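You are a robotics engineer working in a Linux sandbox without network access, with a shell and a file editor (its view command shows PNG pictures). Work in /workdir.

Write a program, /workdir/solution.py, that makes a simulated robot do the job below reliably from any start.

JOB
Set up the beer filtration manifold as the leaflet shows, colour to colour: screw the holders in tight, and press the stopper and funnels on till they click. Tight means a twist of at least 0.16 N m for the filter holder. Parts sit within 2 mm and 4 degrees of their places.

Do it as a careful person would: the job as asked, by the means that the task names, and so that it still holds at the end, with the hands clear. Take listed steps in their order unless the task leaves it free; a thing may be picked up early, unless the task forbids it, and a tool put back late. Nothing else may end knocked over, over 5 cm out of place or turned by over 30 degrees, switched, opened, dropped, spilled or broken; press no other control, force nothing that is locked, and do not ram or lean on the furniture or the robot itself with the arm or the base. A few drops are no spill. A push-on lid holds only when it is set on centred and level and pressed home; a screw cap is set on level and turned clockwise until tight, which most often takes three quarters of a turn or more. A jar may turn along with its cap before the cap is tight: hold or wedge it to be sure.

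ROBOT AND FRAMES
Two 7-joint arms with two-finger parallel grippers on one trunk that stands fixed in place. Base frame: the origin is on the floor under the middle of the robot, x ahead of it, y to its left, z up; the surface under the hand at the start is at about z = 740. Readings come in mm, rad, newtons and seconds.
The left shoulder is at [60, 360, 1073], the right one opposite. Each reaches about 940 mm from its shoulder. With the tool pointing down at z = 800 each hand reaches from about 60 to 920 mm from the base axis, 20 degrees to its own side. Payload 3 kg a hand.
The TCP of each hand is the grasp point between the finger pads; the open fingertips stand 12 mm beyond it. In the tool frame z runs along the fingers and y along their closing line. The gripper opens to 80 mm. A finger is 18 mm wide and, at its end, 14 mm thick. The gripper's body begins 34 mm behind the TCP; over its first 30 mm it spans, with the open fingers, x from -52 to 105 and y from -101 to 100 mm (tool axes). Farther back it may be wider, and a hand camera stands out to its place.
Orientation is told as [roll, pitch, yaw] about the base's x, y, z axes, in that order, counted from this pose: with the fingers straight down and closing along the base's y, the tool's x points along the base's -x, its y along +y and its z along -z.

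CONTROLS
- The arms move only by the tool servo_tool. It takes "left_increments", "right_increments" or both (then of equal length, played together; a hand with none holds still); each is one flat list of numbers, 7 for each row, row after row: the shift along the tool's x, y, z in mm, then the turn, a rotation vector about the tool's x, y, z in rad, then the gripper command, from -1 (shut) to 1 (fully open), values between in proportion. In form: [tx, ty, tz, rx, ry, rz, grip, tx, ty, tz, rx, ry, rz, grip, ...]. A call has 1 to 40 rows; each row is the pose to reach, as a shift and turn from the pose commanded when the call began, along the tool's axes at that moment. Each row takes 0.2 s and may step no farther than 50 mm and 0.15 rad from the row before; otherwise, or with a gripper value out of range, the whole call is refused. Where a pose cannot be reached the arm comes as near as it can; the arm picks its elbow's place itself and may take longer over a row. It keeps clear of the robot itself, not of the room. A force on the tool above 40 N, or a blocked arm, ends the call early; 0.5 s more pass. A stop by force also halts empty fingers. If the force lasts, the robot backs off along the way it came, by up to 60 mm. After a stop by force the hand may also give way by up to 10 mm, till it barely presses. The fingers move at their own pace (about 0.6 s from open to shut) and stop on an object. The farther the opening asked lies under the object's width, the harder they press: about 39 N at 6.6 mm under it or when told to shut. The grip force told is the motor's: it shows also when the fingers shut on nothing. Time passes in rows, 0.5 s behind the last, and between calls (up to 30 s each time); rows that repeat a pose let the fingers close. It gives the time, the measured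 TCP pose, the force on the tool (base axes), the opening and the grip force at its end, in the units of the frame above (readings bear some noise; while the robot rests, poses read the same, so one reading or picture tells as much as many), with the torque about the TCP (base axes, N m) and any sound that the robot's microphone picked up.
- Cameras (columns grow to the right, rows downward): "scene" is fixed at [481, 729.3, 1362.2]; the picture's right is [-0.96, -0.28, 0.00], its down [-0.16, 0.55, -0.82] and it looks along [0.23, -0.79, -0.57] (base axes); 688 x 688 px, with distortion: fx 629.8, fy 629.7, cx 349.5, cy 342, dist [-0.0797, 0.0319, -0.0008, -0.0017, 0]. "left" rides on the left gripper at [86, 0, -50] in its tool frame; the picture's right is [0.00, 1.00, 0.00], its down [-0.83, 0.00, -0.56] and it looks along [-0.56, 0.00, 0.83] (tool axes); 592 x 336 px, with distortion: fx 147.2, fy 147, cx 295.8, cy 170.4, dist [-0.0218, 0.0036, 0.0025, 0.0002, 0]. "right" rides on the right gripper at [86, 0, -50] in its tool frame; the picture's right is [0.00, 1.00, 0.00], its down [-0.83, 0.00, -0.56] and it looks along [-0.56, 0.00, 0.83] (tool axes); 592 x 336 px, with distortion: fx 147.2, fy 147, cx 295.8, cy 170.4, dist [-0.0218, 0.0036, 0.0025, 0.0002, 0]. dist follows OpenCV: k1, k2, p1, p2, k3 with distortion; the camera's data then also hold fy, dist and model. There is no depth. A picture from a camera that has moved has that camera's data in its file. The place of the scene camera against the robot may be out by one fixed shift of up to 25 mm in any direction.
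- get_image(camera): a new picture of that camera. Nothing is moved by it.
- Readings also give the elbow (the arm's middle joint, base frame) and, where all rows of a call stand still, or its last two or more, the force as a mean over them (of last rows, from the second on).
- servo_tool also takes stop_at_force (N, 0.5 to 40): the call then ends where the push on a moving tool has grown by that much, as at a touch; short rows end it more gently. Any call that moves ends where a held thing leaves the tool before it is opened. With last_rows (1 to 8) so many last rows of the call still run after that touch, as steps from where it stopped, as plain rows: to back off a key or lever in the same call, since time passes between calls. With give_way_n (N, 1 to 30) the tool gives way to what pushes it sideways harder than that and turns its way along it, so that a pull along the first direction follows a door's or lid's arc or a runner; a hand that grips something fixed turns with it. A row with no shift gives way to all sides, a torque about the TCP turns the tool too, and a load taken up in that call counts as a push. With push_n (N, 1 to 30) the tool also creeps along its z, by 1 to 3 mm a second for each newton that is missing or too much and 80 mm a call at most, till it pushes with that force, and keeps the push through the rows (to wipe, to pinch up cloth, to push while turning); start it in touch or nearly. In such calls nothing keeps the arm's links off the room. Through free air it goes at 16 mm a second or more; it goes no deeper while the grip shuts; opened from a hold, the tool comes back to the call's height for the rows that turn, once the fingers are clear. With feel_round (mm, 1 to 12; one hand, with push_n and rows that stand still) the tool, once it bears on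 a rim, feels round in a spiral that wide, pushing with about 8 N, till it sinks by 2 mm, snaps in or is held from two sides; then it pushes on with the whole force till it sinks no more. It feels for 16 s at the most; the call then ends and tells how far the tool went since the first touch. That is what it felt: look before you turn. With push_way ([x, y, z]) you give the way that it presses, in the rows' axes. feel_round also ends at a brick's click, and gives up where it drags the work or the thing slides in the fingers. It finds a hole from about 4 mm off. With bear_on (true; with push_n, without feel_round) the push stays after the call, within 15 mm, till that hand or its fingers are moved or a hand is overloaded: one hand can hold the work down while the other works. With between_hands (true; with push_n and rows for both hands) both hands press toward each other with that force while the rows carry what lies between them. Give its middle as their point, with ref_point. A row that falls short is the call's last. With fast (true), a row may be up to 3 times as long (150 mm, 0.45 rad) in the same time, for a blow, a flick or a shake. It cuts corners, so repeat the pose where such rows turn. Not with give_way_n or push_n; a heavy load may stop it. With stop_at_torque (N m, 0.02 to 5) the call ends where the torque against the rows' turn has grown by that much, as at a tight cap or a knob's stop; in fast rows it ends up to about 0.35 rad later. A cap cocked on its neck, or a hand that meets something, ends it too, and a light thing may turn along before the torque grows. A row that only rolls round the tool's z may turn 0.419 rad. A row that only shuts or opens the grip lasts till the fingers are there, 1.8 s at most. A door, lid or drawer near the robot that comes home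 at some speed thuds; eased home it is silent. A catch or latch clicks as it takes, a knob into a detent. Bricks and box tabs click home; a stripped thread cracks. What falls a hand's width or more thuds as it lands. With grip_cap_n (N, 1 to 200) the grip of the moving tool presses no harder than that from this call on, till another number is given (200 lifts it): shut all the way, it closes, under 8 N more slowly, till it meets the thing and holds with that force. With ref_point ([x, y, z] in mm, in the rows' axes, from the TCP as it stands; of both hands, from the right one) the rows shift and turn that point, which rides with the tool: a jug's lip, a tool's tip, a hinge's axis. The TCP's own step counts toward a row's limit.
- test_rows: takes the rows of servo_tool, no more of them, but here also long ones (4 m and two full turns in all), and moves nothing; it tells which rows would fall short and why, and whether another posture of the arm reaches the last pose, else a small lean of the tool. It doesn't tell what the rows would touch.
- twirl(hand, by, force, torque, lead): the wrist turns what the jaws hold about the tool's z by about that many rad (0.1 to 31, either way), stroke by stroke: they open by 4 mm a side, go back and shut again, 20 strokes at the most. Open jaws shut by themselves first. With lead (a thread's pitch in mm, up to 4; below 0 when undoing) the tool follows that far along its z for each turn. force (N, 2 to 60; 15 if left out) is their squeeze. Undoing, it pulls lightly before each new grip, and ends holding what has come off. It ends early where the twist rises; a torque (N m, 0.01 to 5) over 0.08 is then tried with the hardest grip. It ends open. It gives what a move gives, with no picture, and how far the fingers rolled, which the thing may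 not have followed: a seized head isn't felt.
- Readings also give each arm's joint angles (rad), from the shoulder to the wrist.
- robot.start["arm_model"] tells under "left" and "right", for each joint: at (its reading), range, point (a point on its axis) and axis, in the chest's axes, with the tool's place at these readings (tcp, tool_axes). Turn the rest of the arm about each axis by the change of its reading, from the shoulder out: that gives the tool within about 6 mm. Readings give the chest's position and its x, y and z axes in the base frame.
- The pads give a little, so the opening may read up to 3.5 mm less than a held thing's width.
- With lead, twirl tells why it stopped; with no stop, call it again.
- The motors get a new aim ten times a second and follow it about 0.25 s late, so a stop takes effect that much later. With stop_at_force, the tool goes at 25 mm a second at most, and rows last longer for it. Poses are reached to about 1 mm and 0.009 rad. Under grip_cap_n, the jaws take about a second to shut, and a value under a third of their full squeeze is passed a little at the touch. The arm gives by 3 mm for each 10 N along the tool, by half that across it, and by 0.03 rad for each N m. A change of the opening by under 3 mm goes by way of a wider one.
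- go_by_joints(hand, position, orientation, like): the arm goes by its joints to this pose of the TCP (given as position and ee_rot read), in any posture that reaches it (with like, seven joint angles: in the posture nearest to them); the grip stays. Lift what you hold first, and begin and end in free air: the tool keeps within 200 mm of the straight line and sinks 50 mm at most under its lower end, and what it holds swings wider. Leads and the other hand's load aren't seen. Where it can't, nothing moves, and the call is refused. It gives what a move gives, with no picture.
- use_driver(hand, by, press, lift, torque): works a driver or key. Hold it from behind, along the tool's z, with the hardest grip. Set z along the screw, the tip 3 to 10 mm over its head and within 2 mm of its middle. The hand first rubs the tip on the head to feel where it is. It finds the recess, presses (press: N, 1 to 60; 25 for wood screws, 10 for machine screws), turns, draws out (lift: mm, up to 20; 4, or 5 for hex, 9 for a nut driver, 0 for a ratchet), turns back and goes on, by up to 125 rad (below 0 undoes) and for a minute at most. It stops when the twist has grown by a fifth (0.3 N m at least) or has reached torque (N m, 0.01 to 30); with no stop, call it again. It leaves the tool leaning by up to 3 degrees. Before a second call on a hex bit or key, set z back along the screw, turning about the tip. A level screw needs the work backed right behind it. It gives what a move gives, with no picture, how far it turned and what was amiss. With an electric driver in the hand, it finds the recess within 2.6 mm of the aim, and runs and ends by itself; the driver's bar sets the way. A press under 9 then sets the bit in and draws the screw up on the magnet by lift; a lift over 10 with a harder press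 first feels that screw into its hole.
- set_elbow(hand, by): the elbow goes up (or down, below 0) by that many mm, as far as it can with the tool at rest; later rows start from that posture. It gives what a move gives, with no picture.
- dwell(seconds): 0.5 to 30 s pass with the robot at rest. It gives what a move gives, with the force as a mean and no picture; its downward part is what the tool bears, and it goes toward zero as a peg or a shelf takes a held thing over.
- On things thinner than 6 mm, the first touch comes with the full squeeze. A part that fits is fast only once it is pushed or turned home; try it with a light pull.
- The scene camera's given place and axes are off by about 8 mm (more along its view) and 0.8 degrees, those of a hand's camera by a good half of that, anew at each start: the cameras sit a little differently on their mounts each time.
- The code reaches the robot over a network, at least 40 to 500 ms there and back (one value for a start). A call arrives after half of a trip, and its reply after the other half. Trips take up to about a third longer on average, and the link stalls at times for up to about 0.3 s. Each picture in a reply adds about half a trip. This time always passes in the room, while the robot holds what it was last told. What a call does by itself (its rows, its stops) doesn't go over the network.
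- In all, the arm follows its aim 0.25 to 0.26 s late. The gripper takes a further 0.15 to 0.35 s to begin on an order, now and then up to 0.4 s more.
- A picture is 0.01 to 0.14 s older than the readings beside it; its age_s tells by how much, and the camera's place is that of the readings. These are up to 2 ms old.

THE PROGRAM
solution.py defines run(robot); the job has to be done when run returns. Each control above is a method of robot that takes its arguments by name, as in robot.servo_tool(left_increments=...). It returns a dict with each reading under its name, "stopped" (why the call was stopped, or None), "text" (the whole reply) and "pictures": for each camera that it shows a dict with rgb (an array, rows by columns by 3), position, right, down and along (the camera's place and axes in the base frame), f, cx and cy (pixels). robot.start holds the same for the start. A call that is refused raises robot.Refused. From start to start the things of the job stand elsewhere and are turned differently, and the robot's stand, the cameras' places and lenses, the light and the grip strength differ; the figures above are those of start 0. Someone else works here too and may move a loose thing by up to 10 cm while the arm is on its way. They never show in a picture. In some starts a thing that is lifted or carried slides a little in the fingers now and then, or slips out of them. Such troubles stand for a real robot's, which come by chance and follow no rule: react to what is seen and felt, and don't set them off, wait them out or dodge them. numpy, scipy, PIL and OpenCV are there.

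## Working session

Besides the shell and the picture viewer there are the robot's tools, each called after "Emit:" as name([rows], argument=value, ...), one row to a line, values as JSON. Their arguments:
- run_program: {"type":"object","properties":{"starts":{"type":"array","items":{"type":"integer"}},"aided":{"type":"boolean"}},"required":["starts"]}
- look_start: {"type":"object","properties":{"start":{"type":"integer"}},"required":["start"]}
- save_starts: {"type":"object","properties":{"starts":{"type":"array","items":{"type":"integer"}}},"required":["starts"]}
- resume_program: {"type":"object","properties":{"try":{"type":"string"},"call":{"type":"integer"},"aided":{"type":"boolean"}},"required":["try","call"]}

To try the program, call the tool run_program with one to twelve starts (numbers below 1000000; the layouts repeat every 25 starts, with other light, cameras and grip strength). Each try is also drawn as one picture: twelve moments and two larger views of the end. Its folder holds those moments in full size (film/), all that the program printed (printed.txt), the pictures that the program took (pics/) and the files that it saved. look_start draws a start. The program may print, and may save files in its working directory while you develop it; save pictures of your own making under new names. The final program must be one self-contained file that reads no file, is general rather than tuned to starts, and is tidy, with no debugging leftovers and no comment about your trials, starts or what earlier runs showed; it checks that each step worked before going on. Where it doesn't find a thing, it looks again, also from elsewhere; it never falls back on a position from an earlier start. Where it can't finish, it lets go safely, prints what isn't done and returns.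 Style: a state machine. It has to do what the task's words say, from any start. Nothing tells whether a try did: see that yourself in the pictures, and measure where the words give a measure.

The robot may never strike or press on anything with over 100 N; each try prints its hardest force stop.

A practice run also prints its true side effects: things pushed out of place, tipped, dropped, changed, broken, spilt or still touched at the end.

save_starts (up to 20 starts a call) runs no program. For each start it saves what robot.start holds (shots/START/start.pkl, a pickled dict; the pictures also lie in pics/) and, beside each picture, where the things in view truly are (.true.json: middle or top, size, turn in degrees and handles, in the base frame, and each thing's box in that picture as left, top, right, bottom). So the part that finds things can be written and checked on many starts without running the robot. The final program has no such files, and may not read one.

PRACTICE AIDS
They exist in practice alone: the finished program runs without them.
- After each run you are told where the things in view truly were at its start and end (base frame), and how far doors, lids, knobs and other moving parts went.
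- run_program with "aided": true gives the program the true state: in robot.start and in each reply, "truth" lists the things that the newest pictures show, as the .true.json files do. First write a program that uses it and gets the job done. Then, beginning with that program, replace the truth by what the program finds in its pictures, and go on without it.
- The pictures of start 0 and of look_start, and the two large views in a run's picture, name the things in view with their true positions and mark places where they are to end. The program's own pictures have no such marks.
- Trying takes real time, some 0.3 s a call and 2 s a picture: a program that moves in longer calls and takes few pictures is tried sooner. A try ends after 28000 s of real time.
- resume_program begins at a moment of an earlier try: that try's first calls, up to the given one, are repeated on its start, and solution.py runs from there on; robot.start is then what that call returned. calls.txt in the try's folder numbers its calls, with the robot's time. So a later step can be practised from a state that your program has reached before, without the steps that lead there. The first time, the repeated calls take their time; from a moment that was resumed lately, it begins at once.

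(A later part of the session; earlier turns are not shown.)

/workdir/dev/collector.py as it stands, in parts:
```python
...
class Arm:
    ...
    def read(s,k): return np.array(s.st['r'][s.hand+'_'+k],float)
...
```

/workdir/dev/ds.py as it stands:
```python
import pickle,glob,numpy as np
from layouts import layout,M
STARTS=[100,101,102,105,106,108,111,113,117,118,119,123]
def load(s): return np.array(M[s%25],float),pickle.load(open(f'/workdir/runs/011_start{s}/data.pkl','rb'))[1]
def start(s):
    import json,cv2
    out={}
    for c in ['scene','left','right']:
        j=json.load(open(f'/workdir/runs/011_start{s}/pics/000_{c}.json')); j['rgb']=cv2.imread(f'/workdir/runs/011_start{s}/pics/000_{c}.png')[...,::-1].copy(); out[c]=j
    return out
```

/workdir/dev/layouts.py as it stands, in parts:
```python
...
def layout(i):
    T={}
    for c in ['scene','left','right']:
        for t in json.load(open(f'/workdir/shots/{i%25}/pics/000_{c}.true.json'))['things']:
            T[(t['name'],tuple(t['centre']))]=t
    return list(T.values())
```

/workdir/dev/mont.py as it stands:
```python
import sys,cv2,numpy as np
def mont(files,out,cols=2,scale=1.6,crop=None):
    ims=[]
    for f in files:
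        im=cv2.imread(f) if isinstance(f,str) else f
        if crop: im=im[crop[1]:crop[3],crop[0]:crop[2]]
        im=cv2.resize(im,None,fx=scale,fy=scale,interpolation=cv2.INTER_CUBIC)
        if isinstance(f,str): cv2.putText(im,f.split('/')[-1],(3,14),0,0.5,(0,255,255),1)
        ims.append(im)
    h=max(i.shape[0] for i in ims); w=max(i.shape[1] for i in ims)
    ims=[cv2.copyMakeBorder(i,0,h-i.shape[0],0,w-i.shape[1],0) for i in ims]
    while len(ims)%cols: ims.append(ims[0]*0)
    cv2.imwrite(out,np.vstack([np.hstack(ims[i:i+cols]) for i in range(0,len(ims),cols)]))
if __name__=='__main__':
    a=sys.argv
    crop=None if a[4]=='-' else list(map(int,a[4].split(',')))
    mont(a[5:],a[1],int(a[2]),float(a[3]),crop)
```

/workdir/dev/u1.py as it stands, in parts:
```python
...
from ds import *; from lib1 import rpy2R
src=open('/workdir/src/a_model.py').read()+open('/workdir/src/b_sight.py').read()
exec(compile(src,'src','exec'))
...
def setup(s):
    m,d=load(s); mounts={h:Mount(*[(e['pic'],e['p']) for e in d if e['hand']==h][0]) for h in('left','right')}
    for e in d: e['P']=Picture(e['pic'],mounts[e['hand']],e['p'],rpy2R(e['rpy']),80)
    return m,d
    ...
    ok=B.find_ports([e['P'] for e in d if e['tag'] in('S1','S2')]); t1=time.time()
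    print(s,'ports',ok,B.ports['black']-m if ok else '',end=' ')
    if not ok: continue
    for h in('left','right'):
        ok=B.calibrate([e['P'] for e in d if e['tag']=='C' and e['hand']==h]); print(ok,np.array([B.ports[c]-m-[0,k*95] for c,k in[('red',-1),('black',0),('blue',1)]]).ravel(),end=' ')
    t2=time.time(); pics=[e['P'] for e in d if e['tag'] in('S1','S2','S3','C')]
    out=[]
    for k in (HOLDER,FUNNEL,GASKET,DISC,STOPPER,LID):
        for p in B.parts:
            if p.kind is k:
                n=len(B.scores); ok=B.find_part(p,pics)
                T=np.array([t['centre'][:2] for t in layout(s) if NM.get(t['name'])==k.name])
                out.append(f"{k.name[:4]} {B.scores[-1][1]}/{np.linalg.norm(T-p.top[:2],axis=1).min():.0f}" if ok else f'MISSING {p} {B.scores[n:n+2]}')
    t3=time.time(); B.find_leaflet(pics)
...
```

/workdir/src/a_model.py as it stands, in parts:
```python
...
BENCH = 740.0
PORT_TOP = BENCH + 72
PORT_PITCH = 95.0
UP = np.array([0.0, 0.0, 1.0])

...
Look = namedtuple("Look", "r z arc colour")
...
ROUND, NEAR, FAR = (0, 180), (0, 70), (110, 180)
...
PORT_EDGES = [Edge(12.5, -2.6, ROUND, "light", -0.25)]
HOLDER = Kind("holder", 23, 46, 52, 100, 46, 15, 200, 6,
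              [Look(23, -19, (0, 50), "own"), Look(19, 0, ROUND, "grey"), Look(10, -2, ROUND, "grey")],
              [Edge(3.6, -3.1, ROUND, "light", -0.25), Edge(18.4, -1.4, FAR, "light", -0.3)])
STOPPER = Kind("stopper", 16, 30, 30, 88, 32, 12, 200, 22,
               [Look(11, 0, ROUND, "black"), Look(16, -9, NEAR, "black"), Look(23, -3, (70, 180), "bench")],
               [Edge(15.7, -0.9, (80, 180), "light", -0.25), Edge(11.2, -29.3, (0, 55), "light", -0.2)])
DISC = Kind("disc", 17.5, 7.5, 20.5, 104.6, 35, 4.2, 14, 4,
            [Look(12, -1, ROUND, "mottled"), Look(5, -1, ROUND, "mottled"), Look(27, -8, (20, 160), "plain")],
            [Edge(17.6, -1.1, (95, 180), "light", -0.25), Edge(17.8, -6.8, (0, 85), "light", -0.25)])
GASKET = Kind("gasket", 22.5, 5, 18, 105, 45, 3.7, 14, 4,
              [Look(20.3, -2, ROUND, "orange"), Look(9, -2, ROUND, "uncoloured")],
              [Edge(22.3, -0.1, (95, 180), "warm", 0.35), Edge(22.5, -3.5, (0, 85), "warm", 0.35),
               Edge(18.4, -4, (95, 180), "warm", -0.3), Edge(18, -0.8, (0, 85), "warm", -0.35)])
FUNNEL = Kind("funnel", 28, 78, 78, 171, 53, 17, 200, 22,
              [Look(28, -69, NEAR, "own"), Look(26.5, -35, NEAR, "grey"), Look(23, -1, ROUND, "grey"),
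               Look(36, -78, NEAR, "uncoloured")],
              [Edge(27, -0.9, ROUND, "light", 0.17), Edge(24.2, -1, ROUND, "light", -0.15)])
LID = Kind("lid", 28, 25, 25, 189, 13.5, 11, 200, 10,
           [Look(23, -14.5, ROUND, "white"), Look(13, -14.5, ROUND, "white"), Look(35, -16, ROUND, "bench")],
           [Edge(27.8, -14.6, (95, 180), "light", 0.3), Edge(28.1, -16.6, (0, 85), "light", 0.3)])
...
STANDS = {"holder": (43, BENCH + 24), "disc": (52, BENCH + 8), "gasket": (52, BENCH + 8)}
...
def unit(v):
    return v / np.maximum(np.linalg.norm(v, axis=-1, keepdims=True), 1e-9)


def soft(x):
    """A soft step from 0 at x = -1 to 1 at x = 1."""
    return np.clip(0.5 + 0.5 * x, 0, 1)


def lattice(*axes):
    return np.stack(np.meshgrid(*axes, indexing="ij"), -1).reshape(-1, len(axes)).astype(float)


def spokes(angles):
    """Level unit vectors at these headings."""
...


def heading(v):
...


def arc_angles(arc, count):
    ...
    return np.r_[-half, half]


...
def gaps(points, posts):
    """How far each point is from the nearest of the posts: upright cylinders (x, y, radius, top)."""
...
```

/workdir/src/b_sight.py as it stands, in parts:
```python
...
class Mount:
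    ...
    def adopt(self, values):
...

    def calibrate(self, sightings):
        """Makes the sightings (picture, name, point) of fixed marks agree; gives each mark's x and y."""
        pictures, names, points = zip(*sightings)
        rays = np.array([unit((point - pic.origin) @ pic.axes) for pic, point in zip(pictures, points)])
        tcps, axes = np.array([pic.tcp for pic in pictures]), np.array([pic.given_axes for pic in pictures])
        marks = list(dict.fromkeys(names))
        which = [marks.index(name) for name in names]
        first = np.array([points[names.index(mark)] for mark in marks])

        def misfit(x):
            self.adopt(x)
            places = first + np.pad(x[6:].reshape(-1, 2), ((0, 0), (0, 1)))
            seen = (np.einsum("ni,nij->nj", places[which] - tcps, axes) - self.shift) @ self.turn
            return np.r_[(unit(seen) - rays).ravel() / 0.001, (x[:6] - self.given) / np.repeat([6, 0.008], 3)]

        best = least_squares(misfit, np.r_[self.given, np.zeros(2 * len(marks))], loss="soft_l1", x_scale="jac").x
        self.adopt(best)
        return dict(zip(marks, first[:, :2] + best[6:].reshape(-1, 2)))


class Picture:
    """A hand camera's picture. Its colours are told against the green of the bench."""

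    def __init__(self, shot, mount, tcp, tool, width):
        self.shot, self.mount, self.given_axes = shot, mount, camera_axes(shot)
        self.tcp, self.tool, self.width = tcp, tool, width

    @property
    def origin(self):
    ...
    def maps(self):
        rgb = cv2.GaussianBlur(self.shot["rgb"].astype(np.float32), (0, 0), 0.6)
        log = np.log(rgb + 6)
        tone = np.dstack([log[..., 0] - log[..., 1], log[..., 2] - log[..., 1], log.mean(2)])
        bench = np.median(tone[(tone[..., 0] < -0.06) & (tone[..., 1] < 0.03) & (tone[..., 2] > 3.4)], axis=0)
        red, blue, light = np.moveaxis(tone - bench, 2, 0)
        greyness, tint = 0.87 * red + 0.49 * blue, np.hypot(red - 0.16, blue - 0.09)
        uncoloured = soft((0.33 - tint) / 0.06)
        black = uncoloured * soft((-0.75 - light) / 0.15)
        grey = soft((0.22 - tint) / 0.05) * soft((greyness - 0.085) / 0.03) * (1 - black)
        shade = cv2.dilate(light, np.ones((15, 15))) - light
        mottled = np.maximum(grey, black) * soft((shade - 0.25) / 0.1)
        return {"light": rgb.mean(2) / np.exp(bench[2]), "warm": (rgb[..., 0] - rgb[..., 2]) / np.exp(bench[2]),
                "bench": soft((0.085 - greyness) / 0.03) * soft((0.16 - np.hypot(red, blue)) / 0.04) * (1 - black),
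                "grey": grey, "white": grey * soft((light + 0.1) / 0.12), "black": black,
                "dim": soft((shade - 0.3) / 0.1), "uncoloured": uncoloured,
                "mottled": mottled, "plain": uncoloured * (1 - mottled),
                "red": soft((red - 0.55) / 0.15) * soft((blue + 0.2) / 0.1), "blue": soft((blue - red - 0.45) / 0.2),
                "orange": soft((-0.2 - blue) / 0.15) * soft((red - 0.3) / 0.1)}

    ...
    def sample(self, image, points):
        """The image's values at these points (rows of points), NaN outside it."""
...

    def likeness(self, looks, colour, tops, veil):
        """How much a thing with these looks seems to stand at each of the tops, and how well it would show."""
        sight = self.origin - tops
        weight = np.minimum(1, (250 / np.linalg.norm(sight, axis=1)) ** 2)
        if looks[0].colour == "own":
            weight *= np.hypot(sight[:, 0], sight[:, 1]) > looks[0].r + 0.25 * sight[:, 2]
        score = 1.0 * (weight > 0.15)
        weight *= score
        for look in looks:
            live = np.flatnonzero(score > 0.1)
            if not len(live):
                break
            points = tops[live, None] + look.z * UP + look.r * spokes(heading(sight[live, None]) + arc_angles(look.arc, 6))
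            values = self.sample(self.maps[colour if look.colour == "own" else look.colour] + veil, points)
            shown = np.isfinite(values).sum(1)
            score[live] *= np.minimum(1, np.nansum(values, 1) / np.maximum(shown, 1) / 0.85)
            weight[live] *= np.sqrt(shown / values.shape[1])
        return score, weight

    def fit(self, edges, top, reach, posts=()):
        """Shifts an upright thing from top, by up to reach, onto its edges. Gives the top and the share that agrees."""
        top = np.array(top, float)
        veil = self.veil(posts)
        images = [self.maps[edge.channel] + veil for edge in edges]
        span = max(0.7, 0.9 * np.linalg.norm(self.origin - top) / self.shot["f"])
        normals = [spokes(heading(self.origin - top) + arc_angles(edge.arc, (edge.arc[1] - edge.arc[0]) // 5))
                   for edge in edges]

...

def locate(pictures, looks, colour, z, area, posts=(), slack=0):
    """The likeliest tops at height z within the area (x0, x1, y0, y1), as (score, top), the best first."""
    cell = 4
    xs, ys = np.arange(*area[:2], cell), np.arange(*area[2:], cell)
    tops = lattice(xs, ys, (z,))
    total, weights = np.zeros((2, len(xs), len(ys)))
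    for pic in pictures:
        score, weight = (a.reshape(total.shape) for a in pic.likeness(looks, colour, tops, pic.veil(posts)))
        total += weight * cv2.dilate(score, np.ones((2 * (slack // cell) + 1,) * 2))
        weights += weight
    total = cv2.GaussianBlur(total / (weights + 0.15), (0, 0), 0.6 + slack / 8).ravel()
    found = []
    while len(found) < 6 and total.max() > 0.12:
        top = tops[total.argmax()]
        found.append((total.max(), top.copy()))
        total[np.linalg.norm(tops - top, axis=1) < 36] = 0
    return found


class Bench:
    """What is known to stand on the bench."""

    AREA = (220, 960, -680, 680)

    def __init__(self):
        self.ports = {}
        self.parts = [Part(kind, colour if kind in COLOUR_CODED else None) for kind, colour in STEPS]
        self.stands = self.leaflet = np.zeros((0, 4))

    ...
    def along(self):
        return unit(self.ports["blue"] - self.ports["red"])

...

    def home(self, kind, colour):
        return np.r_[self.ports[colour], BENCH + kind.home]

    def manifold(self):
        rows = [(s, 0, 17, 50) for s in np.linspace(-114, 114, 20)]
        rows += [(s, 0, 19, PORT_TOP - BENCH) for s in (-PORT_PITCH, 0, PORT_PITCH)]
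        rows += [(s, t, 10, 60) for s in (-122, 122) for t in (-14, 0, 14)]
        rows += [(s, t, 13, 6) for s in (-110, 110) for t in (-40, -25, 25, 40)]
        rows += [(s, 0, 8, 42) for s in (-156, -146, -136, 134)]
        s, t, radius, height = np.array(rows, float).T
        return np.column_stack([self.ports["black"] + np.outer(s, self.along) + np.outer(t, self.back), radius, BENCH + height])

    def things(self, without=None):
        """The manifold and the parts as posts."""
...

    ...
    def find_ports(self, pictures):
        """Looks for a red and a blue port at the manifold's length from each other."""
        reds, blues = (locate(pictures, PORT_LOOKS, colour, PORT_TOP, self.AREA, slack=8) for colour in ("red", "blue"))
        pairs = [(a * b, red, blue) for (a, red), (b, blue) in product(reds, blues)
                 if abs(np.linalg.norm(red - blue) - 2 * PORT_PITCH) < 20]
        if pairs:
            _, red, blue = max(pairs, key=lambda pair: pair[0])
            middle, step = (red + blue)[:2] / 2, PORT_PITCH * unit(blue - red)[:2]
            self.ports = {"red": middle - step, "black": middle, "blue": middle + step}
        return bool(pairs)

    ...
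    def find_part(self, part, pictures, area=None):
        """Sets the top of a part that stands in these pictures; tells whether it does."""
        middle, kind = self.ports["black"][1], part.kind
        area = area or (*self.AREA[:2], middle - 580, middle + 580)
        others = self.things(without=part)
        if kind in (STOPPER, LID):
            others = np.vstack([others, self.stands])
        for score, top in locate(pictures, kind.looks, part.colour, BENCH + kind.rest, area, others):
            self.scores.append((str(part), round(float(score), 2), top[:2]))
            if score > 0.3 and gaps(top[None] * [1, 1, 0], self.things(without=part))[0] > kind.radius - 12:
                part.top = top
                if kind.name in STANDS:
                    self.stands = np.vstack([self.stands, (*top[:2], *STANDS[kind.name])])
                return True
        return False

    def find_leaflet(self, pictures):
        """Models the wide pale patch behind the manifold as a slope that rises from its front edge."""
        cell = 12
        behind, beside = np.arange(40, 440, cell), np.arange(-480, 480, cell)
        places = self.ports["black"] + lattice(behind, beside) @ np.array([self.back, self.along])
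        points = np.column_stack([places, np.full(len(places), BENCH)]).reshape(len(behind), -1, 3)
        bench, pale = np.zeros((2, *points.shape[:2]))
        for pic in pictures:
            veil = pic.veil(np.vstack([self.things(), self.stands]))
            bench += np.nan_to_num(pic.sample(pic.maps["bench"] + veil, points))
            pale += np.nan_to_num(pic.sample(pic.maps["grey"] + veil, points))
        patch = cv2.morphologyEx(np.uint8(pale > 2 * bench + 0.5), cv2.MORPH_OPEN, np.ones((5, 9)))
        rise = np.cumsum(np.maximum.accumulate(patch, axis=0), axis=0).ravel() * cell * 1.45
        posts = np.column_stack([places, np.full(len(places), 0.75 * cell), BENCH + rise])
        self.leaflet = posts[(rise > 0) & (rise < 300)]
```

```bash
cd /workdir/src; python3 - <<'E'
s=open('b_sight.py').read()
a=s.index('    def calibrate(self, sightings):'); b=s.index('class Picture:')
s=s[:a]+'''    def calibrate(self, sightings, middle, bearing):
        """Makes sightings (picture, place along the manifold, point) agree; gives the manifold's middle and bearing."""
        pictures, places, points = zip(*sightings)
        rays = np.array([unit((point - pic.origin) @ pic.axes) for pic, point in zip(pictures, points)])
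        tcps, axes = np.array([pic.tcp for pic in pictures]), np.array([pic.given_axes for pic in pictures])
        start = np.r_[self.given, middle, bearing]
        spread = np.r_[np.repeat([6, 0.008], 3), 20, 20, 0.1]

        def misfit(x):
            self.adopt(x)
            marks = np.r_[x[6:8], 0] + np.outer(places, spokes(x[8])) + np.array(points) * UP
            seen = (np.einsum("ni,nij->nj", marks - tcps, axes) - self.shift) @ self.turn
            return np.r_[(unit(seen) - rays).ravel() / 0.001, (x - start) / spread]

        best = least_squares(misfit, start, loss="soft_l1", x_scale=spread).x
        self.adopt(best)
        return best[6:8], best[8], np.median(abs(misfit(best)[:-9]))


'''+s[b:]
a=s.index('        for look in looks:\n'); b=s.index('    def fit(self')
s=s[:a]+'''        shares = []
        for look in looks:
            points = tops[:, None] + look.z * UP + look.r * spokes(heading(sight[:, None]) + arc_angles(look.arc, 6))
            values = self.sample(self.maps[colour if look.colour == "own" else look.colour] + veil, points)
            shown = np.isfinite(values).sum(1)
            score *= np.minimum(1, (np.nansum(values, 1) + 0.1) / (0.85 * shown + 0.1))
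            shares.append(shown / values.shape[1])
        return score, weight * shares[0] * np.mean(shares, 0)

'''+s[b:]
s=s.replace('''        score = 1.0 * (weight > 0.15)
        weight *= score
''','''        score = np.ones(len(tops))
''')
a=s.index('def locate('); b=s.index('class Bench:')
s=s[:a]+'''def locate(pictures, looks, colour, z, area, posts=(), slack=0):
    """The likeliest tops at height z within the area (x0, x1, y0, y1), as (score, top), the best first."""
    cell = 4
    xs, ys = np.arange(*area[:2], cell), np.arange(*area[2:], cell)
    tops = lattice(xs, ys, (z,)).reshape(len(xs), len(ys), 3)
    veils = [pic.veil(posts) for pic in pictures]
    total, weights, hints = np.zeros((3, len(xs), len(ys)))
    for pic, veil in zip(pictures, veils):
        plane = pic.sample(pic.maps[colour if looks[0].colour == "own" else looks[0].colour] + veil, tops + looks[0].z * UP)
        hints += cv2.dilate(np.uint8(plane > 0.5), np.ones((2 * int((looks[0].r + slack) / cell) + 3,) * 2))
    live = hints >= max(1, len(pictures) // 4)
    if not live.any():
        return []
    for pic, veil in zip(pictures, veils):
        score, weight = np.zeros((2, len(xs), len(ys)))
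        score[live], weight[live] = pic.likeness(looks, colour, tops[live], veil)
        total += weight * cv2.dilate(score * (weight > 0.03), np.ones((2 * (slack // cell) + 1,) * 2))
        weights += weight
    total = cv2.GaussianBlur(total / (weights + 0.15), (0, 0), 0.6 + slack / 8)
    found = []
    while len(found) < 6 and total.max() > 0.12:
        top = tops[np.unravel_index(total.argmax(), total.shape)]
        found.append((total.max(), top))
        total[np.linalg.norm(tops - top, axis=2) < 36] = 0
    return found


'''+s[b:]
s=s.replace('''        self.ports = {}
        self.parts''','''        self.middle = self.bearing = None
        self.parts''')
s=s.replace('''        return unit(self.ports["blue"] - self.ports["red"])''','''        return spokes(self.bearing)[:2]''')
s=s.replace('''    def home(self, kind, colour):
        return np.r_[self.ports[colour], BENCH + kind.home]
''','''    def over(self, port, z):
        return np.r_[self.middle + PORTS[port] * self.along, z]
''')
s=s.replace('for s in (-PORT_PITCH, 0, PORT_PITCH)]','for s in PORTS.values()]')
s=s.replace('self.ports["black"][1]','self.middle[1]').replace('self.ports["black"] +','self.middle +')
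a=s.index('                 if abs(np.linalg.norm(red - blue)'); b=s.index('    def find_leaflet')
s=s[:a]+'''                 if abs(np.linalg.norm(red - blue) - (PORTS["blue"] - PORTS["red"])) < 20]
        if pairs:
            _, red, blue = max(pairs, key=lambda pair: pair[0])
            self.middle, self.bearing = (red + blue)[:2] / 2, heading(blue - red)
        return bool(pairs)

    def calibrate(self, pictures):
        """Fits one hand's camera mount and the manifold's place to close pictures of the ports."""
        for reach, count in [(18, 1), (12, 2), (8, 3), (8, len(pictures)), (2, len(pictures))]:
            sightings, misfit = [], np.inf
            for pic, port in product(pictures[:count], PORTS):
                top, share = pic.fit(PORT_EDGES, self.over(port, PORT_TOP), reach)
                if share > 0.55 and unit(pic.origin - top)[2] > STEEP:
                    sightings.append((pic, PORTS[port], top + PORT_EDGES[0].z * UP))
            if sightings:
                self.middle, self.bearing, misfit = pictures[0].mount.calibrate(sightings, self.middle, self.bearing)
        self.log = (len(sightings), misfit)
        return len(sightings) >= 8 and misfit < 1.5

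    def find_part(self, part, pictures):
        """Sets the top of a part that stands in these pictures; tells whether it does."""
        kind = part.kind
        area = (*self.AREA[:2], self.middle[1] - 580, self.middle[1] + 580)
        others = self.things(without=part)
        hiding = others if kind.name in STANDS else np.vstack([others, self.stands])
        best = 0.12
        for score, top in locate(pictures, kind.looks, part.colour, BENCH + kind.rest, area, hiding):
            if score < best or gaps(top[None] * [1, 1, 0], others)[0] < kind.radius - 12:
                continue
            nearest = sorted(pictures, key=lambda pic: np.linalg.norm(pic.origin - top))
            fits = [pic.fit(kind.edges, top, 5, others) for pic in nearest[:5]]
            fitted, share = max(fits, key=lambda fit: fit[1])
            self.scores.append((str(part), round(float(score), 2), round(share,2), top[:2]))
            if score * share ** 2 > best:
                best, part.top = score * share ** 2, fitted
        if part.top is not None and kind.name in STANDS:
            self.stands = np.vstack([self.stands, (*part.top[:2], *STANDS[kind.name])])
        return part.top is not None

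'''+s[b:]
s=s.replace("mottled = np.maximum(grey, black) * soft((shade - 0.25) / 0.1)","mottled = grey * soft((shade - 0.22) / 0.1)")
s=s.replace('"plain": uncoloured * (1 - mottled)','"plain": grey * (1 - mottled)')
open('b_sight.py','w').write(s)
s=open('a_model.py').read()
s=s.replace("PORT_PITCH = 95.0\n",'PORTS = {"red": -95.0, "black": 0.0, "blue": 95.0}  # places along the manifold\nSTEEP = 0.7\n')
open('a_model.py','w').write(s)
s=open('../dev/u1.py').read()
s=s.replace("B.ports['black']-m","B.middle-m").replace("np.array([B.ports[c]-m-[0,k*95] for c,k in[('red',-1),('black',0),('blue',1)]]).ravel()","B.middle-m,'%.2f'%((B.bearing-np.pi/2)*95),B.log[0],'%.2f'%B.log[1]")
s=s.replace("(HOLDER,FUNNEL,GASKET,DISC,STOPPER,LID)","(HOLDER,FUNNEL,GASKET,STOPPER,DISC,LID)")
s=s.replace("{B.scores[-1][1]}/","{[(a[1],float(a[2])) for a in B.scores[n:]][:3]}/".replace("{[(a[1],float(a[2])) for a in B.scores[n:]][:3]}","{';'.join('%.2f,%.2f'%a[1:3] for a in B.scores[n:n+3])}"))
open('../dev/u1.py','w').write(s)
E
cd ../dev; (python3 u1.py 100 101 102 105 106 108 > /tmp/o1 & python3 u1.py 111 113 117 118 119 123 > /tmp/o2; wait; cat /tmp/o1 /tmp/o2)
```

```text
100 ports True [-2.  0.] True [0.22 0.13] 0.49 9 0.20 True [-0.1  -0.01] -0.22 10 0.35 t 0.8 3.1 17.9 0.1
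     hold 0.61,0.07;0.40,0.92/3 hold 0.78,0.80/1 MISSING blue funnel [('blue funnel', 0.89, np.float64(0.35), array([864.  , 295.99]))] funn 0.78,0.52/2 gask 0.60,0.87;0.60,0.79/2 gask 0.61,0.79/0 MISSING stopper [('stopper', 0.39, np.float64(0.0), array([ 516.  , -172.01]))] disc 0.52,0.55;0.51,0.27;0.50,0.23/1 disc 0.51,0.27;0.50,0.23;0.49,0.22/1 lid 0.97,0.98/0 lid 0.94,0.94/1 leaf 940
101 ports True [-2. -6.] True [-0.06  0.1 ] 0.09 11 0.51 True [-0.14 -0.04] 0.36 10 0.38 t 0.6 2.6 10.5 0.1
     hold 0.70,0.93/2 hold 0.71,0.94/1 MISSING blue funnel [('blue funnel', 0.78, np.float64(0.31), array([396.  , 147.96]))] funn 0.55,0.48;0.15,0.11/0 gask 0.60,0.94;0.53,0.89/1 gask 0.53,0.89/1 stop 0.50,0.96/1 disc 0.57,0.57;0.57,0.22;0.54,0.26/2 disc 0.57,0.22;0.54,0.26;0.52,0.49/3 lid 0.91,0.98/1 lid 0.81,0.96/0 leaf 858
102 ports True [4. 0.] True [0.02 0.07] 0.17 10 0.30 True [-0.2   0.02] -0.18 10 0.50 t 0.5 1.8 11.9 0.1
     hold 0.60,0.93;0.52,0.06/1 hold 0.75,0.90/0 funn 0.72,0.62/1 funn 0.65,0.40;0.22,0.75;0.17,0.12/1 gask 0.67,0.73;0.63,0.73/1 gask 0.63,0.73/2 stop 0.65,0.79/3 disc 0.64,0.31;0.62,0.27;0.61,0.46/20 MISSING disc [('disc', 0.64, np.float64(0.31), array([ 820.  , -235.98])), ('disc', 0.62, np.float64(0.27), array([872.  ,  64.02]))] lid 0.96,0.98/1 lid 0.86,0.63;0.51,0.20;0.43,0.16/1 leaf 764
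105 ports True [2. 4.] True [-0.13  0.06] 0.01 11 0.49 True [-0.26  0.08] 0.01 9 0.77 t 0.5 2.8 9.6 0.1
     hold 0.67,0.77/1 hold 0.80,0.80;0.62,0.07/0 funn 0.70,0.75/1 funn 0.81,0.80/1 gask 0.75,0.85;0.69,0.78/1 gask 0.69,0.78/0 MISSING stopper [('stopper', 0.52, np.float64(0.0), array([408.  , 224.08]))] disc 0.62,0.25;0.57,0.63;0.54,0.40/1 MISSING disc [('disc', 0.62, np.float64(0.25), array([852.  , -63.92])), ('disc', 0.54, np.float64(0.25), array([ 676.  , -203.92]))] lid 0.93,0.77;0.92,0.99/0 lid 0.93,0.77/1 leaf 712
106 ports True [-2. -4.] True [0.11 0.31] 0.22 10 0.33 True [-0.33 -0.  ] 0.09 10 0.51 t 0.5 2.0 12.7 0.1
     hold 0.88,0.84/0 hold 0.91,0.90/1 funn 0.88,0.61/0 MISSING red funnel [('red funnel', 0.78, np.float64(0.39), array([676., 308.]))] gask 0.73,0.81;0.72,0.91/1 gask 0.73,0.81/1 stop 0.68,0.97/1 disc 0.60,0.57;0.59,0.54;0.55,0.20/1 disc 0.59,0.54;0.55,0.20;0.54,0.25/1 lid 0.98,0.99/1 lid 0.88,0.99/0 leaf 829
108 ports True [-4. -2.] True [-0.07  0.08] 0.12 10 0.36 True [-0.07 -0.15] 0.01 10 0.33 t 0.6 2.4 12.2 0.1
     hold 0.70,0.92/0 hold 0.86,0.88/0 MISSING blue funnel [('blue funnel', 0.41, np.float64(0.48), array([480.  , 313.85]))] funn 0.83,0.49/0 gask 0.67,0.75;0.66,0.80/1 gask 0.67,0.75/2 stop 0.84,0.93/0 disc 0.64,0.17;0.57,0.62;0.53,0.23/1 disc 0.64,0.17;0.53,0.23;0.48,0.60/1 lid 0.97,0.98/0 lid 0.91,0.91/0 leaf 812
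111 ports True [-4.  4.] True [-0.07  0.17] 0.35 10 0.62 True [-0.13 -0.07] 0.24 11 0.44 t 0.8 3.2 14.4 0.1
     hold 0.66,0.89/3 hold 0.80,0.88/2 funn 0.63,0.80/1 MISSING red funnel [('red funnel', 0.16, np.float64(0.18), array([ 956.  , -144.07])), ('red funnel', 0.12, np.float64(0.17), array([ 956.  , -108.07]))] gask 0.73,0.91;0.65,0.81/1 gask 0.65,0.81/1 stop 0.43,0.96/1 disc 0.62,0.32;0.60,0.28;0.55,0.21/1 MISSING disc [('disc', 0.62, np.float64(0.32), array([ 932.  , -228.07])), ('disc', 0.6, np.float64(0.28), array([ 900.  , -120.07]))] lid 0.97,0.99/1 lid 0.88,0.99/1 leaf 769
113 ports True [-2. -2.] True [-0.1  0.4] -0.38 10 0.40 True [-0.16  0.08] 0.00 10 0.44 t 0.6 2.4 12.4 0.1
     hold 0.82,0.87;0.64,0.06/2 hold 0.90,0.81/0 MISSING blue funnel [('blue funnel', 0.82, np.float64(0.34), array([724.  ,  46.08])), ('blue funnel', 0.13, np.float64(0.05), array([688.  ,  38.08]))] funn 0.46,0.75/1 gask 0.65,0.84;0.50,0.00/2 MISSING gasket [('gasket', 0.5, np.float64(0.0), array([ 496.  , -365.92])), ('gasket', 0.14, np.float64(0.01), array([ 492.  , -329.92]))] stop 0.62,0.79/1 disc 0.60,0.27;0.58,0.59;0.57,0.60/1 disc 0.60,0.27;0.58,0.59;0.54,0.31/2 lid 0.97,0.97/1 lid 0.85,0.99/1 leaf 778
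117 ports True [-2. -6.] True [-0.37  0.11] -0.29 10 0.79 True [0.02 0.11] -0.32 11 0.62 t 0.6 1.8 10.9 0.1
     hold 0.85,0.95/3 hold 0.73,0.90;0.65,0.05/0 MISSING blue funnel [('blue funnel', 0.63, np.float64(0.41), array([448.  , 332.11])), ('blue funnel', 0.12, np.float64(0.05), array([424.  , 304.11]))] funn 0.70,0.80/1 gask 0.56,0.94/1 MISSING gasket [('gasket', 0.34, np.float64(0.37), array([ 504.  , -215.89]))] stop 0.89,0.97/2 disc 0.59,0.17;0.59,0.27;0.57,0.20/2 disc 0.59,0.17;0.59,0.27;0.57,0.20/2 lid 0.97,0.99;0.96,0.97/0 lid 0.96,0.97/1 leaf 821
118 ports True [-4.  2.] True [-0.12  0.3 ] 0.18 10 0.64 True [ 0.01 -0.14] -0.40 10 0.23 t 0.5 1.8 8.8 0.1
     hold 0.56,0.81;0.53,0.00/1 hold 0.71,0.90;0.69,0.48/0 funn 0.56,0.47/1 funn 0.85,0.48/0 gask 0.63,0.90;0.52,0.93/1 gask 0.52,0.93/0 stop 0.85,0.98/1 disc 0.61,0.25;0.61,0.25;0.54,0.55/3 disc 0.61,0.25;0.61,0.25;0.54,0.55/3 lid 0.95,0.97;0.93,0.00/1 MISSING lid [('lid', 0.93, np.float64(0.0), array([ 436.  , -110.14])), ('lid', 0.47, np.float64(0.17), array([ 828.  , -158.14]))] leaf 758
119 ports True [-4.  8.] True [-0.15 -0.21] -0.12 11 0.37 True [-0.41  0.03] 0.43 9 0.36 t 0.6 2.0 10.7 0.1
     hold 0.51,0.91/7 hold 0.84,0.84/0 funn 0.63,0.70/1 funn 0.61,0.49;0.16,0.14/0 gask 0.59,0.80;0.57,0.94/1 gask 0.59,0.80/0 stop 0.46,0.96/0 disc 0.57,0.27;0.55,0.55;0.53,0.32/0 MISSING disc [('disc', 0.57, np.float64(0.27), array([808.  ,  -9.97])), ('disc', 0.53, np.float64(0.32), array([ 852.  , -121.97]))] lid 0.96,0.98;0.95,0.92/1 lid 0.95,0.92/1 leaf 805
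123 ports True [ 0. -2.] True [0.03 0.05] 0.25 10 0.61 True [-0.09 -0.26] 0.17 10 0.51 t 0.6 2.7 13.4 0.1
     hold 0.83,0.80;0.54,0.00/2 MISSING red holder [('red holder', 0.88, np.float64(0.06), array([648.  , 143.74])), ('red holder', 0.28, np.float64(0.22), array([388.  , 187.74]))] MISSING blue funnel [('blue funnel', 0.65, np.float64(0.0), array([392.  ,  47.74]))] funn 0.79,0.56/0 gask 0.68,0.84;0.64,0.79/1 gask 0.64,0.79/2 stop 0.52,0.96/2 disc 0.63,0.22;0.61,0.60;0.55,0.59/0 disc 0.63,0.22;0.55,0.59;0.53,0.26/0 lid 0.93,0.00;0.88,0.94/2 MISSING lid [('lid', 0.93, np.float64(0.0), array([ 368.  , -240.26])), ('lid', 0.52, np.float64(0.15), array([692.  ,  31.74]))] leaf 832
```

```bash
cd /workdir/src; python3 - <<'E'
s=open('b_sight.py').read()
a=s.index('    def find_part('); b=s.index('    def find_leaflet')
s=s[:a]+'''    def find_part(self, part, pictures, allowed=lambda top: True):
        """Sets the top of a part that stands in these pictures; tells whether it does."""
        kind = part.kind
        area = (*self.AREA[:2], self.middle[1] - 580, self.middle[1] + 580)
        others = self.things(without=part)
        hiding = others if kind.name in STANDS else np.vstack([others, self.stands])
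        for score, top in locate(pictures, kind.looks, part.colour, BENCH + kind.rest, area, hiding):
            if allowed(top) and gaps(top[None] * [1, 1, 0], others)[0] > kind.radius - 12:
                self.scores.append((str(part), round(float(score), 2), top[:2]))
                if score > 0.25 and part.top is None:
                    part.top = top
        if part.top is not None and kind.name in STANDS:
            self.stands = np.vstack([self.stands, (*part.top[:2], *STANDS[kind.name])])
        return part.top is not None

'''+s[b:]
s=s.replace("hints >= max(1, len(pictures) // 4)","hints >= min(2, len(pictures))")
open('b_sight.py','w').write(s)
s=open('a_model.py').read()
s=s.replace('''Look(19, 0, ROUND, "grey"), Look(10, -2, ROUND, "grey")],''','''Look(19, 0, ROUND, "grey"), Look(10, -2, ROUND, "grey"),
               Look(28, -28, NEAR, "white")],''')
s=s.replace('Look(36, -78, NEAR, "uncoloured")','Look(36, -78, NEAR, "bench")')
open('a_model.py','w').write(s)
s=open('../dev/u1.py').read()
s=s.replace("'%.2f,%.2f'%a[1:3]","'%.2f'%a[1]").replace("(HOLDER,FUNNEL,GASKET,STOPPER,DISC,LID)","(HOLDER,FUNNEL,GASKET,DISC,STOPPER,LID)")
s=s.replace("ok=B.find_part(p,pics)","ok=B.find_part(p,pics,*([lambda top:any(g.kind is GASKET and g.top is not None and abs(np.linalg.norm(g.top-top)-70)<15 for g in B.parts)] if k is DISC else []))")
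open('../dev/u1.py','w').write(s)
E
cd ../dev; (python3 u1.py 100 101 102 105 106 108 > /tmp/o1 & python3 u1.py 111 113 117 118 119 123 > /tmp/o2; wait; cat /tmp/o1 /tmp/o2 | sed 's/ports True.* t /t /')
```

```text
100 t 0.6 2.9 27.7 0.1
     hold 0.32;0.13/6 hold 0.80;0.22/3 funn 0.89/1 funn 0.77/1 gask 0.60;0.60;0.18/2 gask 0.61;0.16;0.16/3 disc 0.52;0.46/4 disc 0.45/3 stop 0.39/4 lid 0.97;0.94;0.49/1 lid 0.94;0.49;0.43/2 leaf 947
101 t 0.6 3.5 17.2 0.1
     hold 0.71;0.13/4 hold 0.71;0.24;0.16/2 funn 0.77/1 funn 0.54/2 gask 0.60;0.53;0.18/2 gask 0.53;0.18;0.12/1 disc 0.57;0.52/3 disc 0.52/1 stop 0.50/3 lid 0.91;0.81;0.52/3 lid 0.81;0.52;0.47/5 leaf 858
102 t 0.5 2.5 19.2 0.1
     hold 0.60;0.13/1 hold 0.75;0.26/1 funn 0.71/1 funn 0.64;0.21/62 gask 0.67;0.63;0.18/2 gask 0.63;0.17;0.16/2 disc 0.65;0.61/13 disc 0.61/16 stop 0.65/4 lid 0.96;0.86;0.43/2 lid 0.86;0.43;0.39/2 leaf 753
105 t 0.6 2.8 14.3 0.1
     hold 0.64;0.14/2 hold 0.82;0.23/1 funn 0.70/2 funn 0.80/1 gask 0.75;0.69;0.22/1 gask 0.69;0.22;0.17/4 disc 0.57;0.52/5 disc 0.49/2 stop 0.52;0.13/3 lid 0.93;0.92;0.53/1 lid 0.92;0.53;0.45/1 leaf 712
106 t 0.4 1.9 14.9 0.1
     hold 0.84/1 hold 0.91;0.14/1 funn 0.87/1 funn 0.77/2 gask 0.73;0.72;0.21/1 gask 0.72;0.20;0.19/2 disc 0.60;0.59/3 disc 0.59/4 stop 0.68/2 lid 0.98;0.88;0.55/1 lid 0.88;0.55;0.45/0 leaf 829
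108 t 0.6 2.6 15.9 0.1
     hold 0.70/1 hold 0.85;0.26/2 funn 0.38/2 funn 0.82/4 gask 0.67;0.66;0.19/1 gask 0.66;0.18;0.17/2 disc 0.57;0.48/6 disc 0.48/3 stop 0.84/1 lid 0.97;0.91;0.50/2 lid 0.91;0.50;0.48/2 leaf 812
111 t 0.7 3.2 22.5 0.1
     hold 0.66;0.19;0.12/1 hold 0.79;0.25;0.19/3 funn 0.63/2 funn 0.41/1 gask 0.73;0.65;0.24/1 gask 0.65;0.19;0.15/2 disc 0.55;0.53/24 disc 0.57;0.49/3 stop 0.43;0.13/2 lid 0.97;0.88;0.75/1 lid 0.88;0.75;0.51/1 leaf 769
113 t 0.7 3.4 20.2 0.1
     hold 0.77;0.15/2 hold 0.90;0.23;0.22/3 funn 0.82;0.13/2 funn 0.45/2 gask 0.65;0.50;0.17/2 gask 0.50;0.14/1 disc 0.58;0.57/1 disc 0.57/4 stop 0.62;0.12/0 lid 0.97;0.85;0.49/3 lid 0.85;0.49;0.43/2 leaf 778
117 t 0.6 2.5 19.8 0.1
     hold 0.85;0.13/1 hold 0.75;0.14/1 funn 0.63/2 funn 0.69/2 gask 0.56;0.34;0.14/1 gask 0.34/1 disc 0.57;0.53/15 disc 0.53/4 stop 0.89;0.13/2 lid 0.97;0.96;0.57/2 lid 0.96;0.57;0.45/2 leaf 821
118 t 0.6 2.7 13.8 0.1
     hold 0.53;0.14/4 hold 0.71;0.26/1 funn 0.56/2 funn 0.84/2 gask 0.63;0.52;0.18/3 gask 0.52;0.15;0.13/3 disc 0.54;0.49/2 disc 0.49/2 stop 0.85/1 lid 0.95;0.93;0.47/2 lid 0.93;0.47;0.37/2 leaf 758
119 t 0.4 2.5 16.0 0.1
     hold 0.38;0.16/6 hold 0.87;0.26;0.15/3 funn 0.62/1 funn 0.61/1 gask 0.59;0.57;0.18/3 gask 0.57;0.17;0.14/1 disc 0.55;0.49/3 disc 0.49/13 stop 0.46;0.18/2 lid 0.96;0.95;0.44/2 lid 0.95;0.44;0.44/2 leaf 805
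123 t 0.4 2.4 14.3 0.1
     hold 0.76/3 hold 0.89;0.17/1 funn 0.65/1 funn 0.79/2 gask 0.68;0.64;0.18/2 gask 0.64;0.17;0.15/1 disc 0.61;0.55/3 disc 0.55/1 stop 0.52/3 lid 0.93;0.89;0.52/2 lid 0.89;0.52;0.44/5 leaf 832
```

```bash
cd /workdir/dev; cat > u2.py <<'E'
from u1 import *
from mont import mont
MT=pickle.load(open('mounts.pkl','rb'))
ims=[]
for s in [102,111,117,119]:
    m,d=setup(s)
    for e in d: e['P'].mount.adopt(MT[s,e['hand']])
    T=np.mean([t['centre'] for t in layout(s) if t['name'] in('sintered disc','gasket ring')],0)
    a=np.arange(-95,95,0.75); G=lattice(T[0]+a,T[1]+a,(759,)).reshape(len(a),len(a),3)
    P=sorted([e['P'] for e in d if e['tag'] in('S1','S2','S3','C')],key=lambda p:np.linalg.norm(p.origin-T))
    P=[p for p in P if np.isfinite(p.sample(p.maps['light']+p.veil(),G)).mean()>0.7]
    for p in [P[0],P[len(P)//2],P[-2]]:
        for k,g in(('light',130),('mottled',255)): ims.append(cv2.cvtColor(np.nan_to_num(p.sample(p.maps[k]+p.veil(),G)*g).clip(0,255).astype(np.uint8),cv2.COLOR_GRAY2BGR))
mont(ims,'a.png',6,1.0)
E
python3 u2.py
```

```text
(no output)
```

View /workdir/dev/a.png

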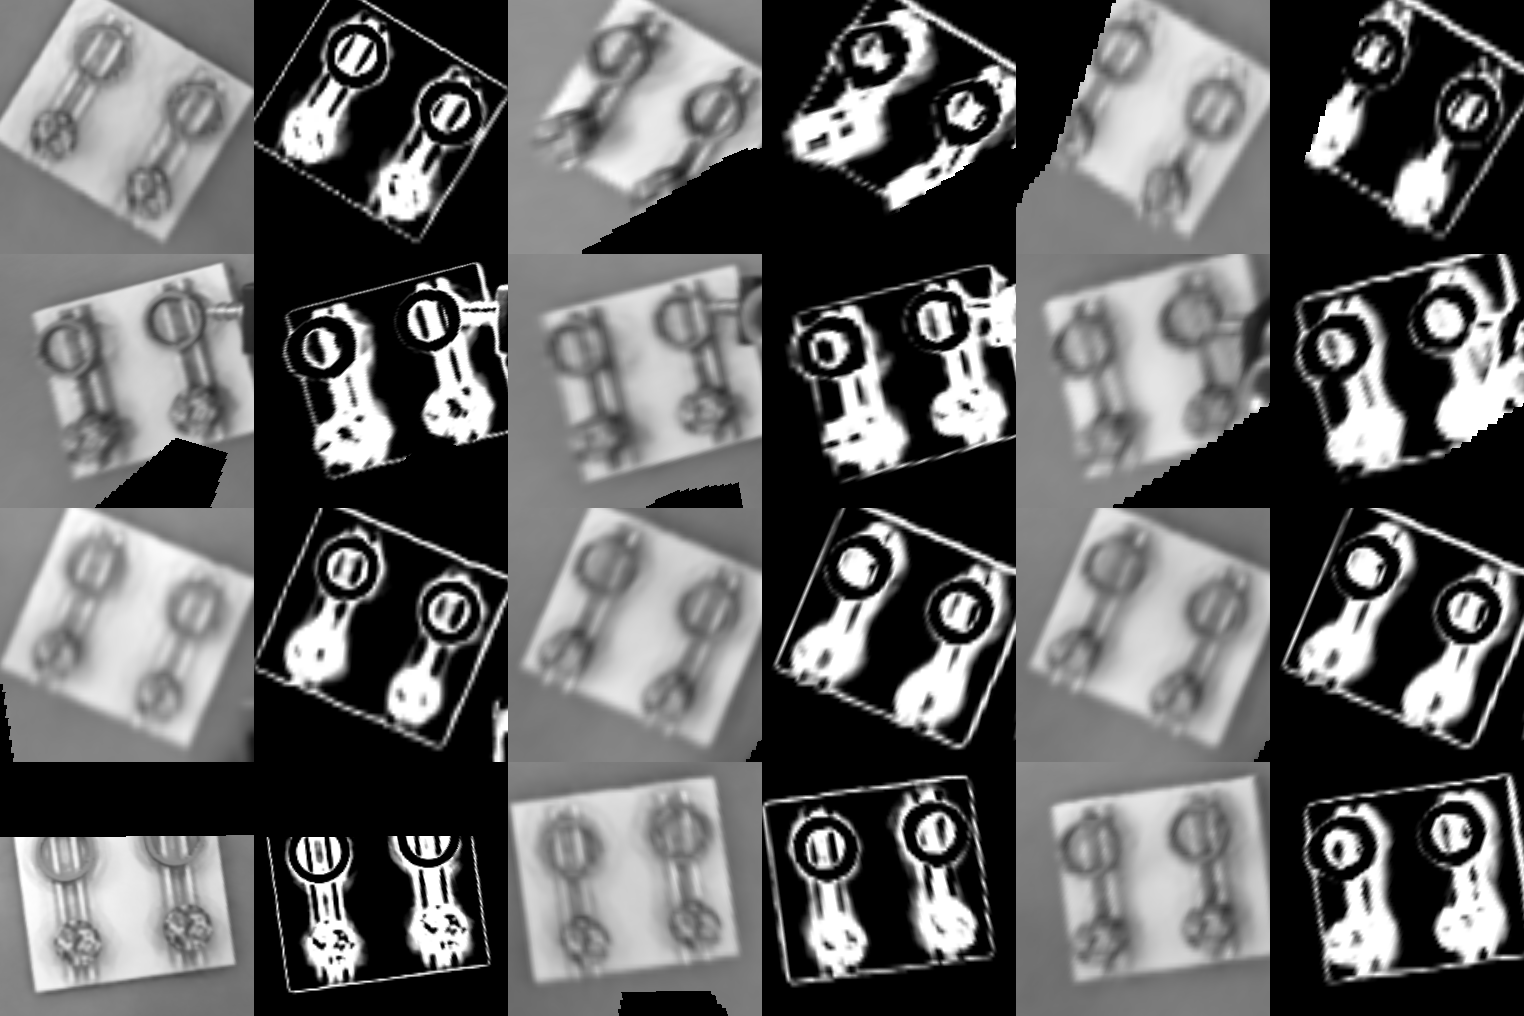

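```bash
cd /workdir/src; python3 - <<'E'
s=open('b_sight.py').read()
s=s.replace("mottled = grey * soft((shade - 0.22) / 0.1)","mottled = grey * soft((shade - 0.27) / 0.12)")
s=s.replace('"plain": grey * (1 - mottled)','"plain": uncoloured * (1 - mottled) * (1 - black)')
open('b_sight.py','w').write(s)
s=open('a_model.py').read()
s=s.replace('[Look(12, -1, ROUND, "mottled"), Look(5, -1, ROUND, "mottled"), Look(27, -8, (20, 160), "plain")]','[Look(15, -1, ROUND, "mottled"), Look(10, -1, ROUND, "mottled"), Look(29, -4, ROUND, "plain")]')
open('a_model.py','w').write(s)
E
cd ../dev; (python3 u1.py 100 101 102 105 106 108 > /tmp/o1 & python3 u1.py 111 113 117 118 119 123 > /tmp/o2; wait; cat /tmp/o1 /tmp/o2 | grep -o "disc.*stop"); python3 -m cProfile -s tottime u1.py 101 | head -20 | cut -c1-150
```

```text
disc 0.65;0.59;0.34/8 disc 0.59;0.34/4 stop
disc 0.71;0.63/5 disc 0.63/4 stop
disc 0.67;0.66/5 disc 0.66/5 stop
disc 0.67;0.67/2 disc 0.66/4 stop
disc 0.76;0.72/3 disc 0.72/4 stop
disc 0.69;0.64/3 disc 0.64/4 stop
disc 0.73;0.66;0.40/7 disc 0.66;0.40/8 stop
disc 0.69;0.65/8 disc 0.65/4 stop
disc 0.67;0.65/9 disc 0.65/6 stop
disc 0.67;0.66/3 disc 0.66/7 stop
disc 0.66;0.59/10 disc 0.59/8 stop
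disc 0.69;0.67/7 disc 0.67/5 stop
101 ports True [-2. -6.] True [-0.06  0.1 ] 0.09 11 0.51 True [-0.14 -0.04] 0.36 10 0.38 t 0.5 3.0 17.1 0.1
     hold 0.71;0.13/4 hold 0.71;0.24;0.16/2 funn 0.77/1 funn 0.54/2 gask 0.60;0.53;0.18/2 gask 0.53;0.18;0.12/1 disc 0.71;0.63/5 disc 0.63/4 stop 0.50
         1154415 function calls (1138054 primitive calls) in 21.903 seconds

   Ordered by: internal time

   ncalls  tottime  percall  cumtime  percall filename:lineno(function)
     3048    9.254    0.003    9.709    0.003 src:222(project)
     2643    2.500    0.001    3.592    0.001 src:95(spokes)
      184    1.762    0.010   14.886    0.081 src:253(likeness)
     7281    1.239    0.000    1.259    0.000 shape_base.py:380(stack)
     1376    0.883    0.001    0.883    0.001 {remap}
     6739    0.676    0.000    0.676    0.000 {method 'reduce' of 'numpy.ufunc' objects}
       13    0.524    0.040   17.631    1.356 src:306(locate)
       16    0.426    0.027    0.938    0.059 src:201(maps)
     1376    0.303    0.000   10.977    0.008 src:246(sample)
     2673    0.214    0.000    0.220    0.000 numeric.py:98(zeros_like)
      296    0.203    0.001    0.901    0.003 src:232(veil)
    17442    0.172    0.000    0.172    0.000 {method 'astype' of 'numpy.ndarray' objects}
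      288    0.164    0.001    1.188    0.004 src:278(contrast)
```

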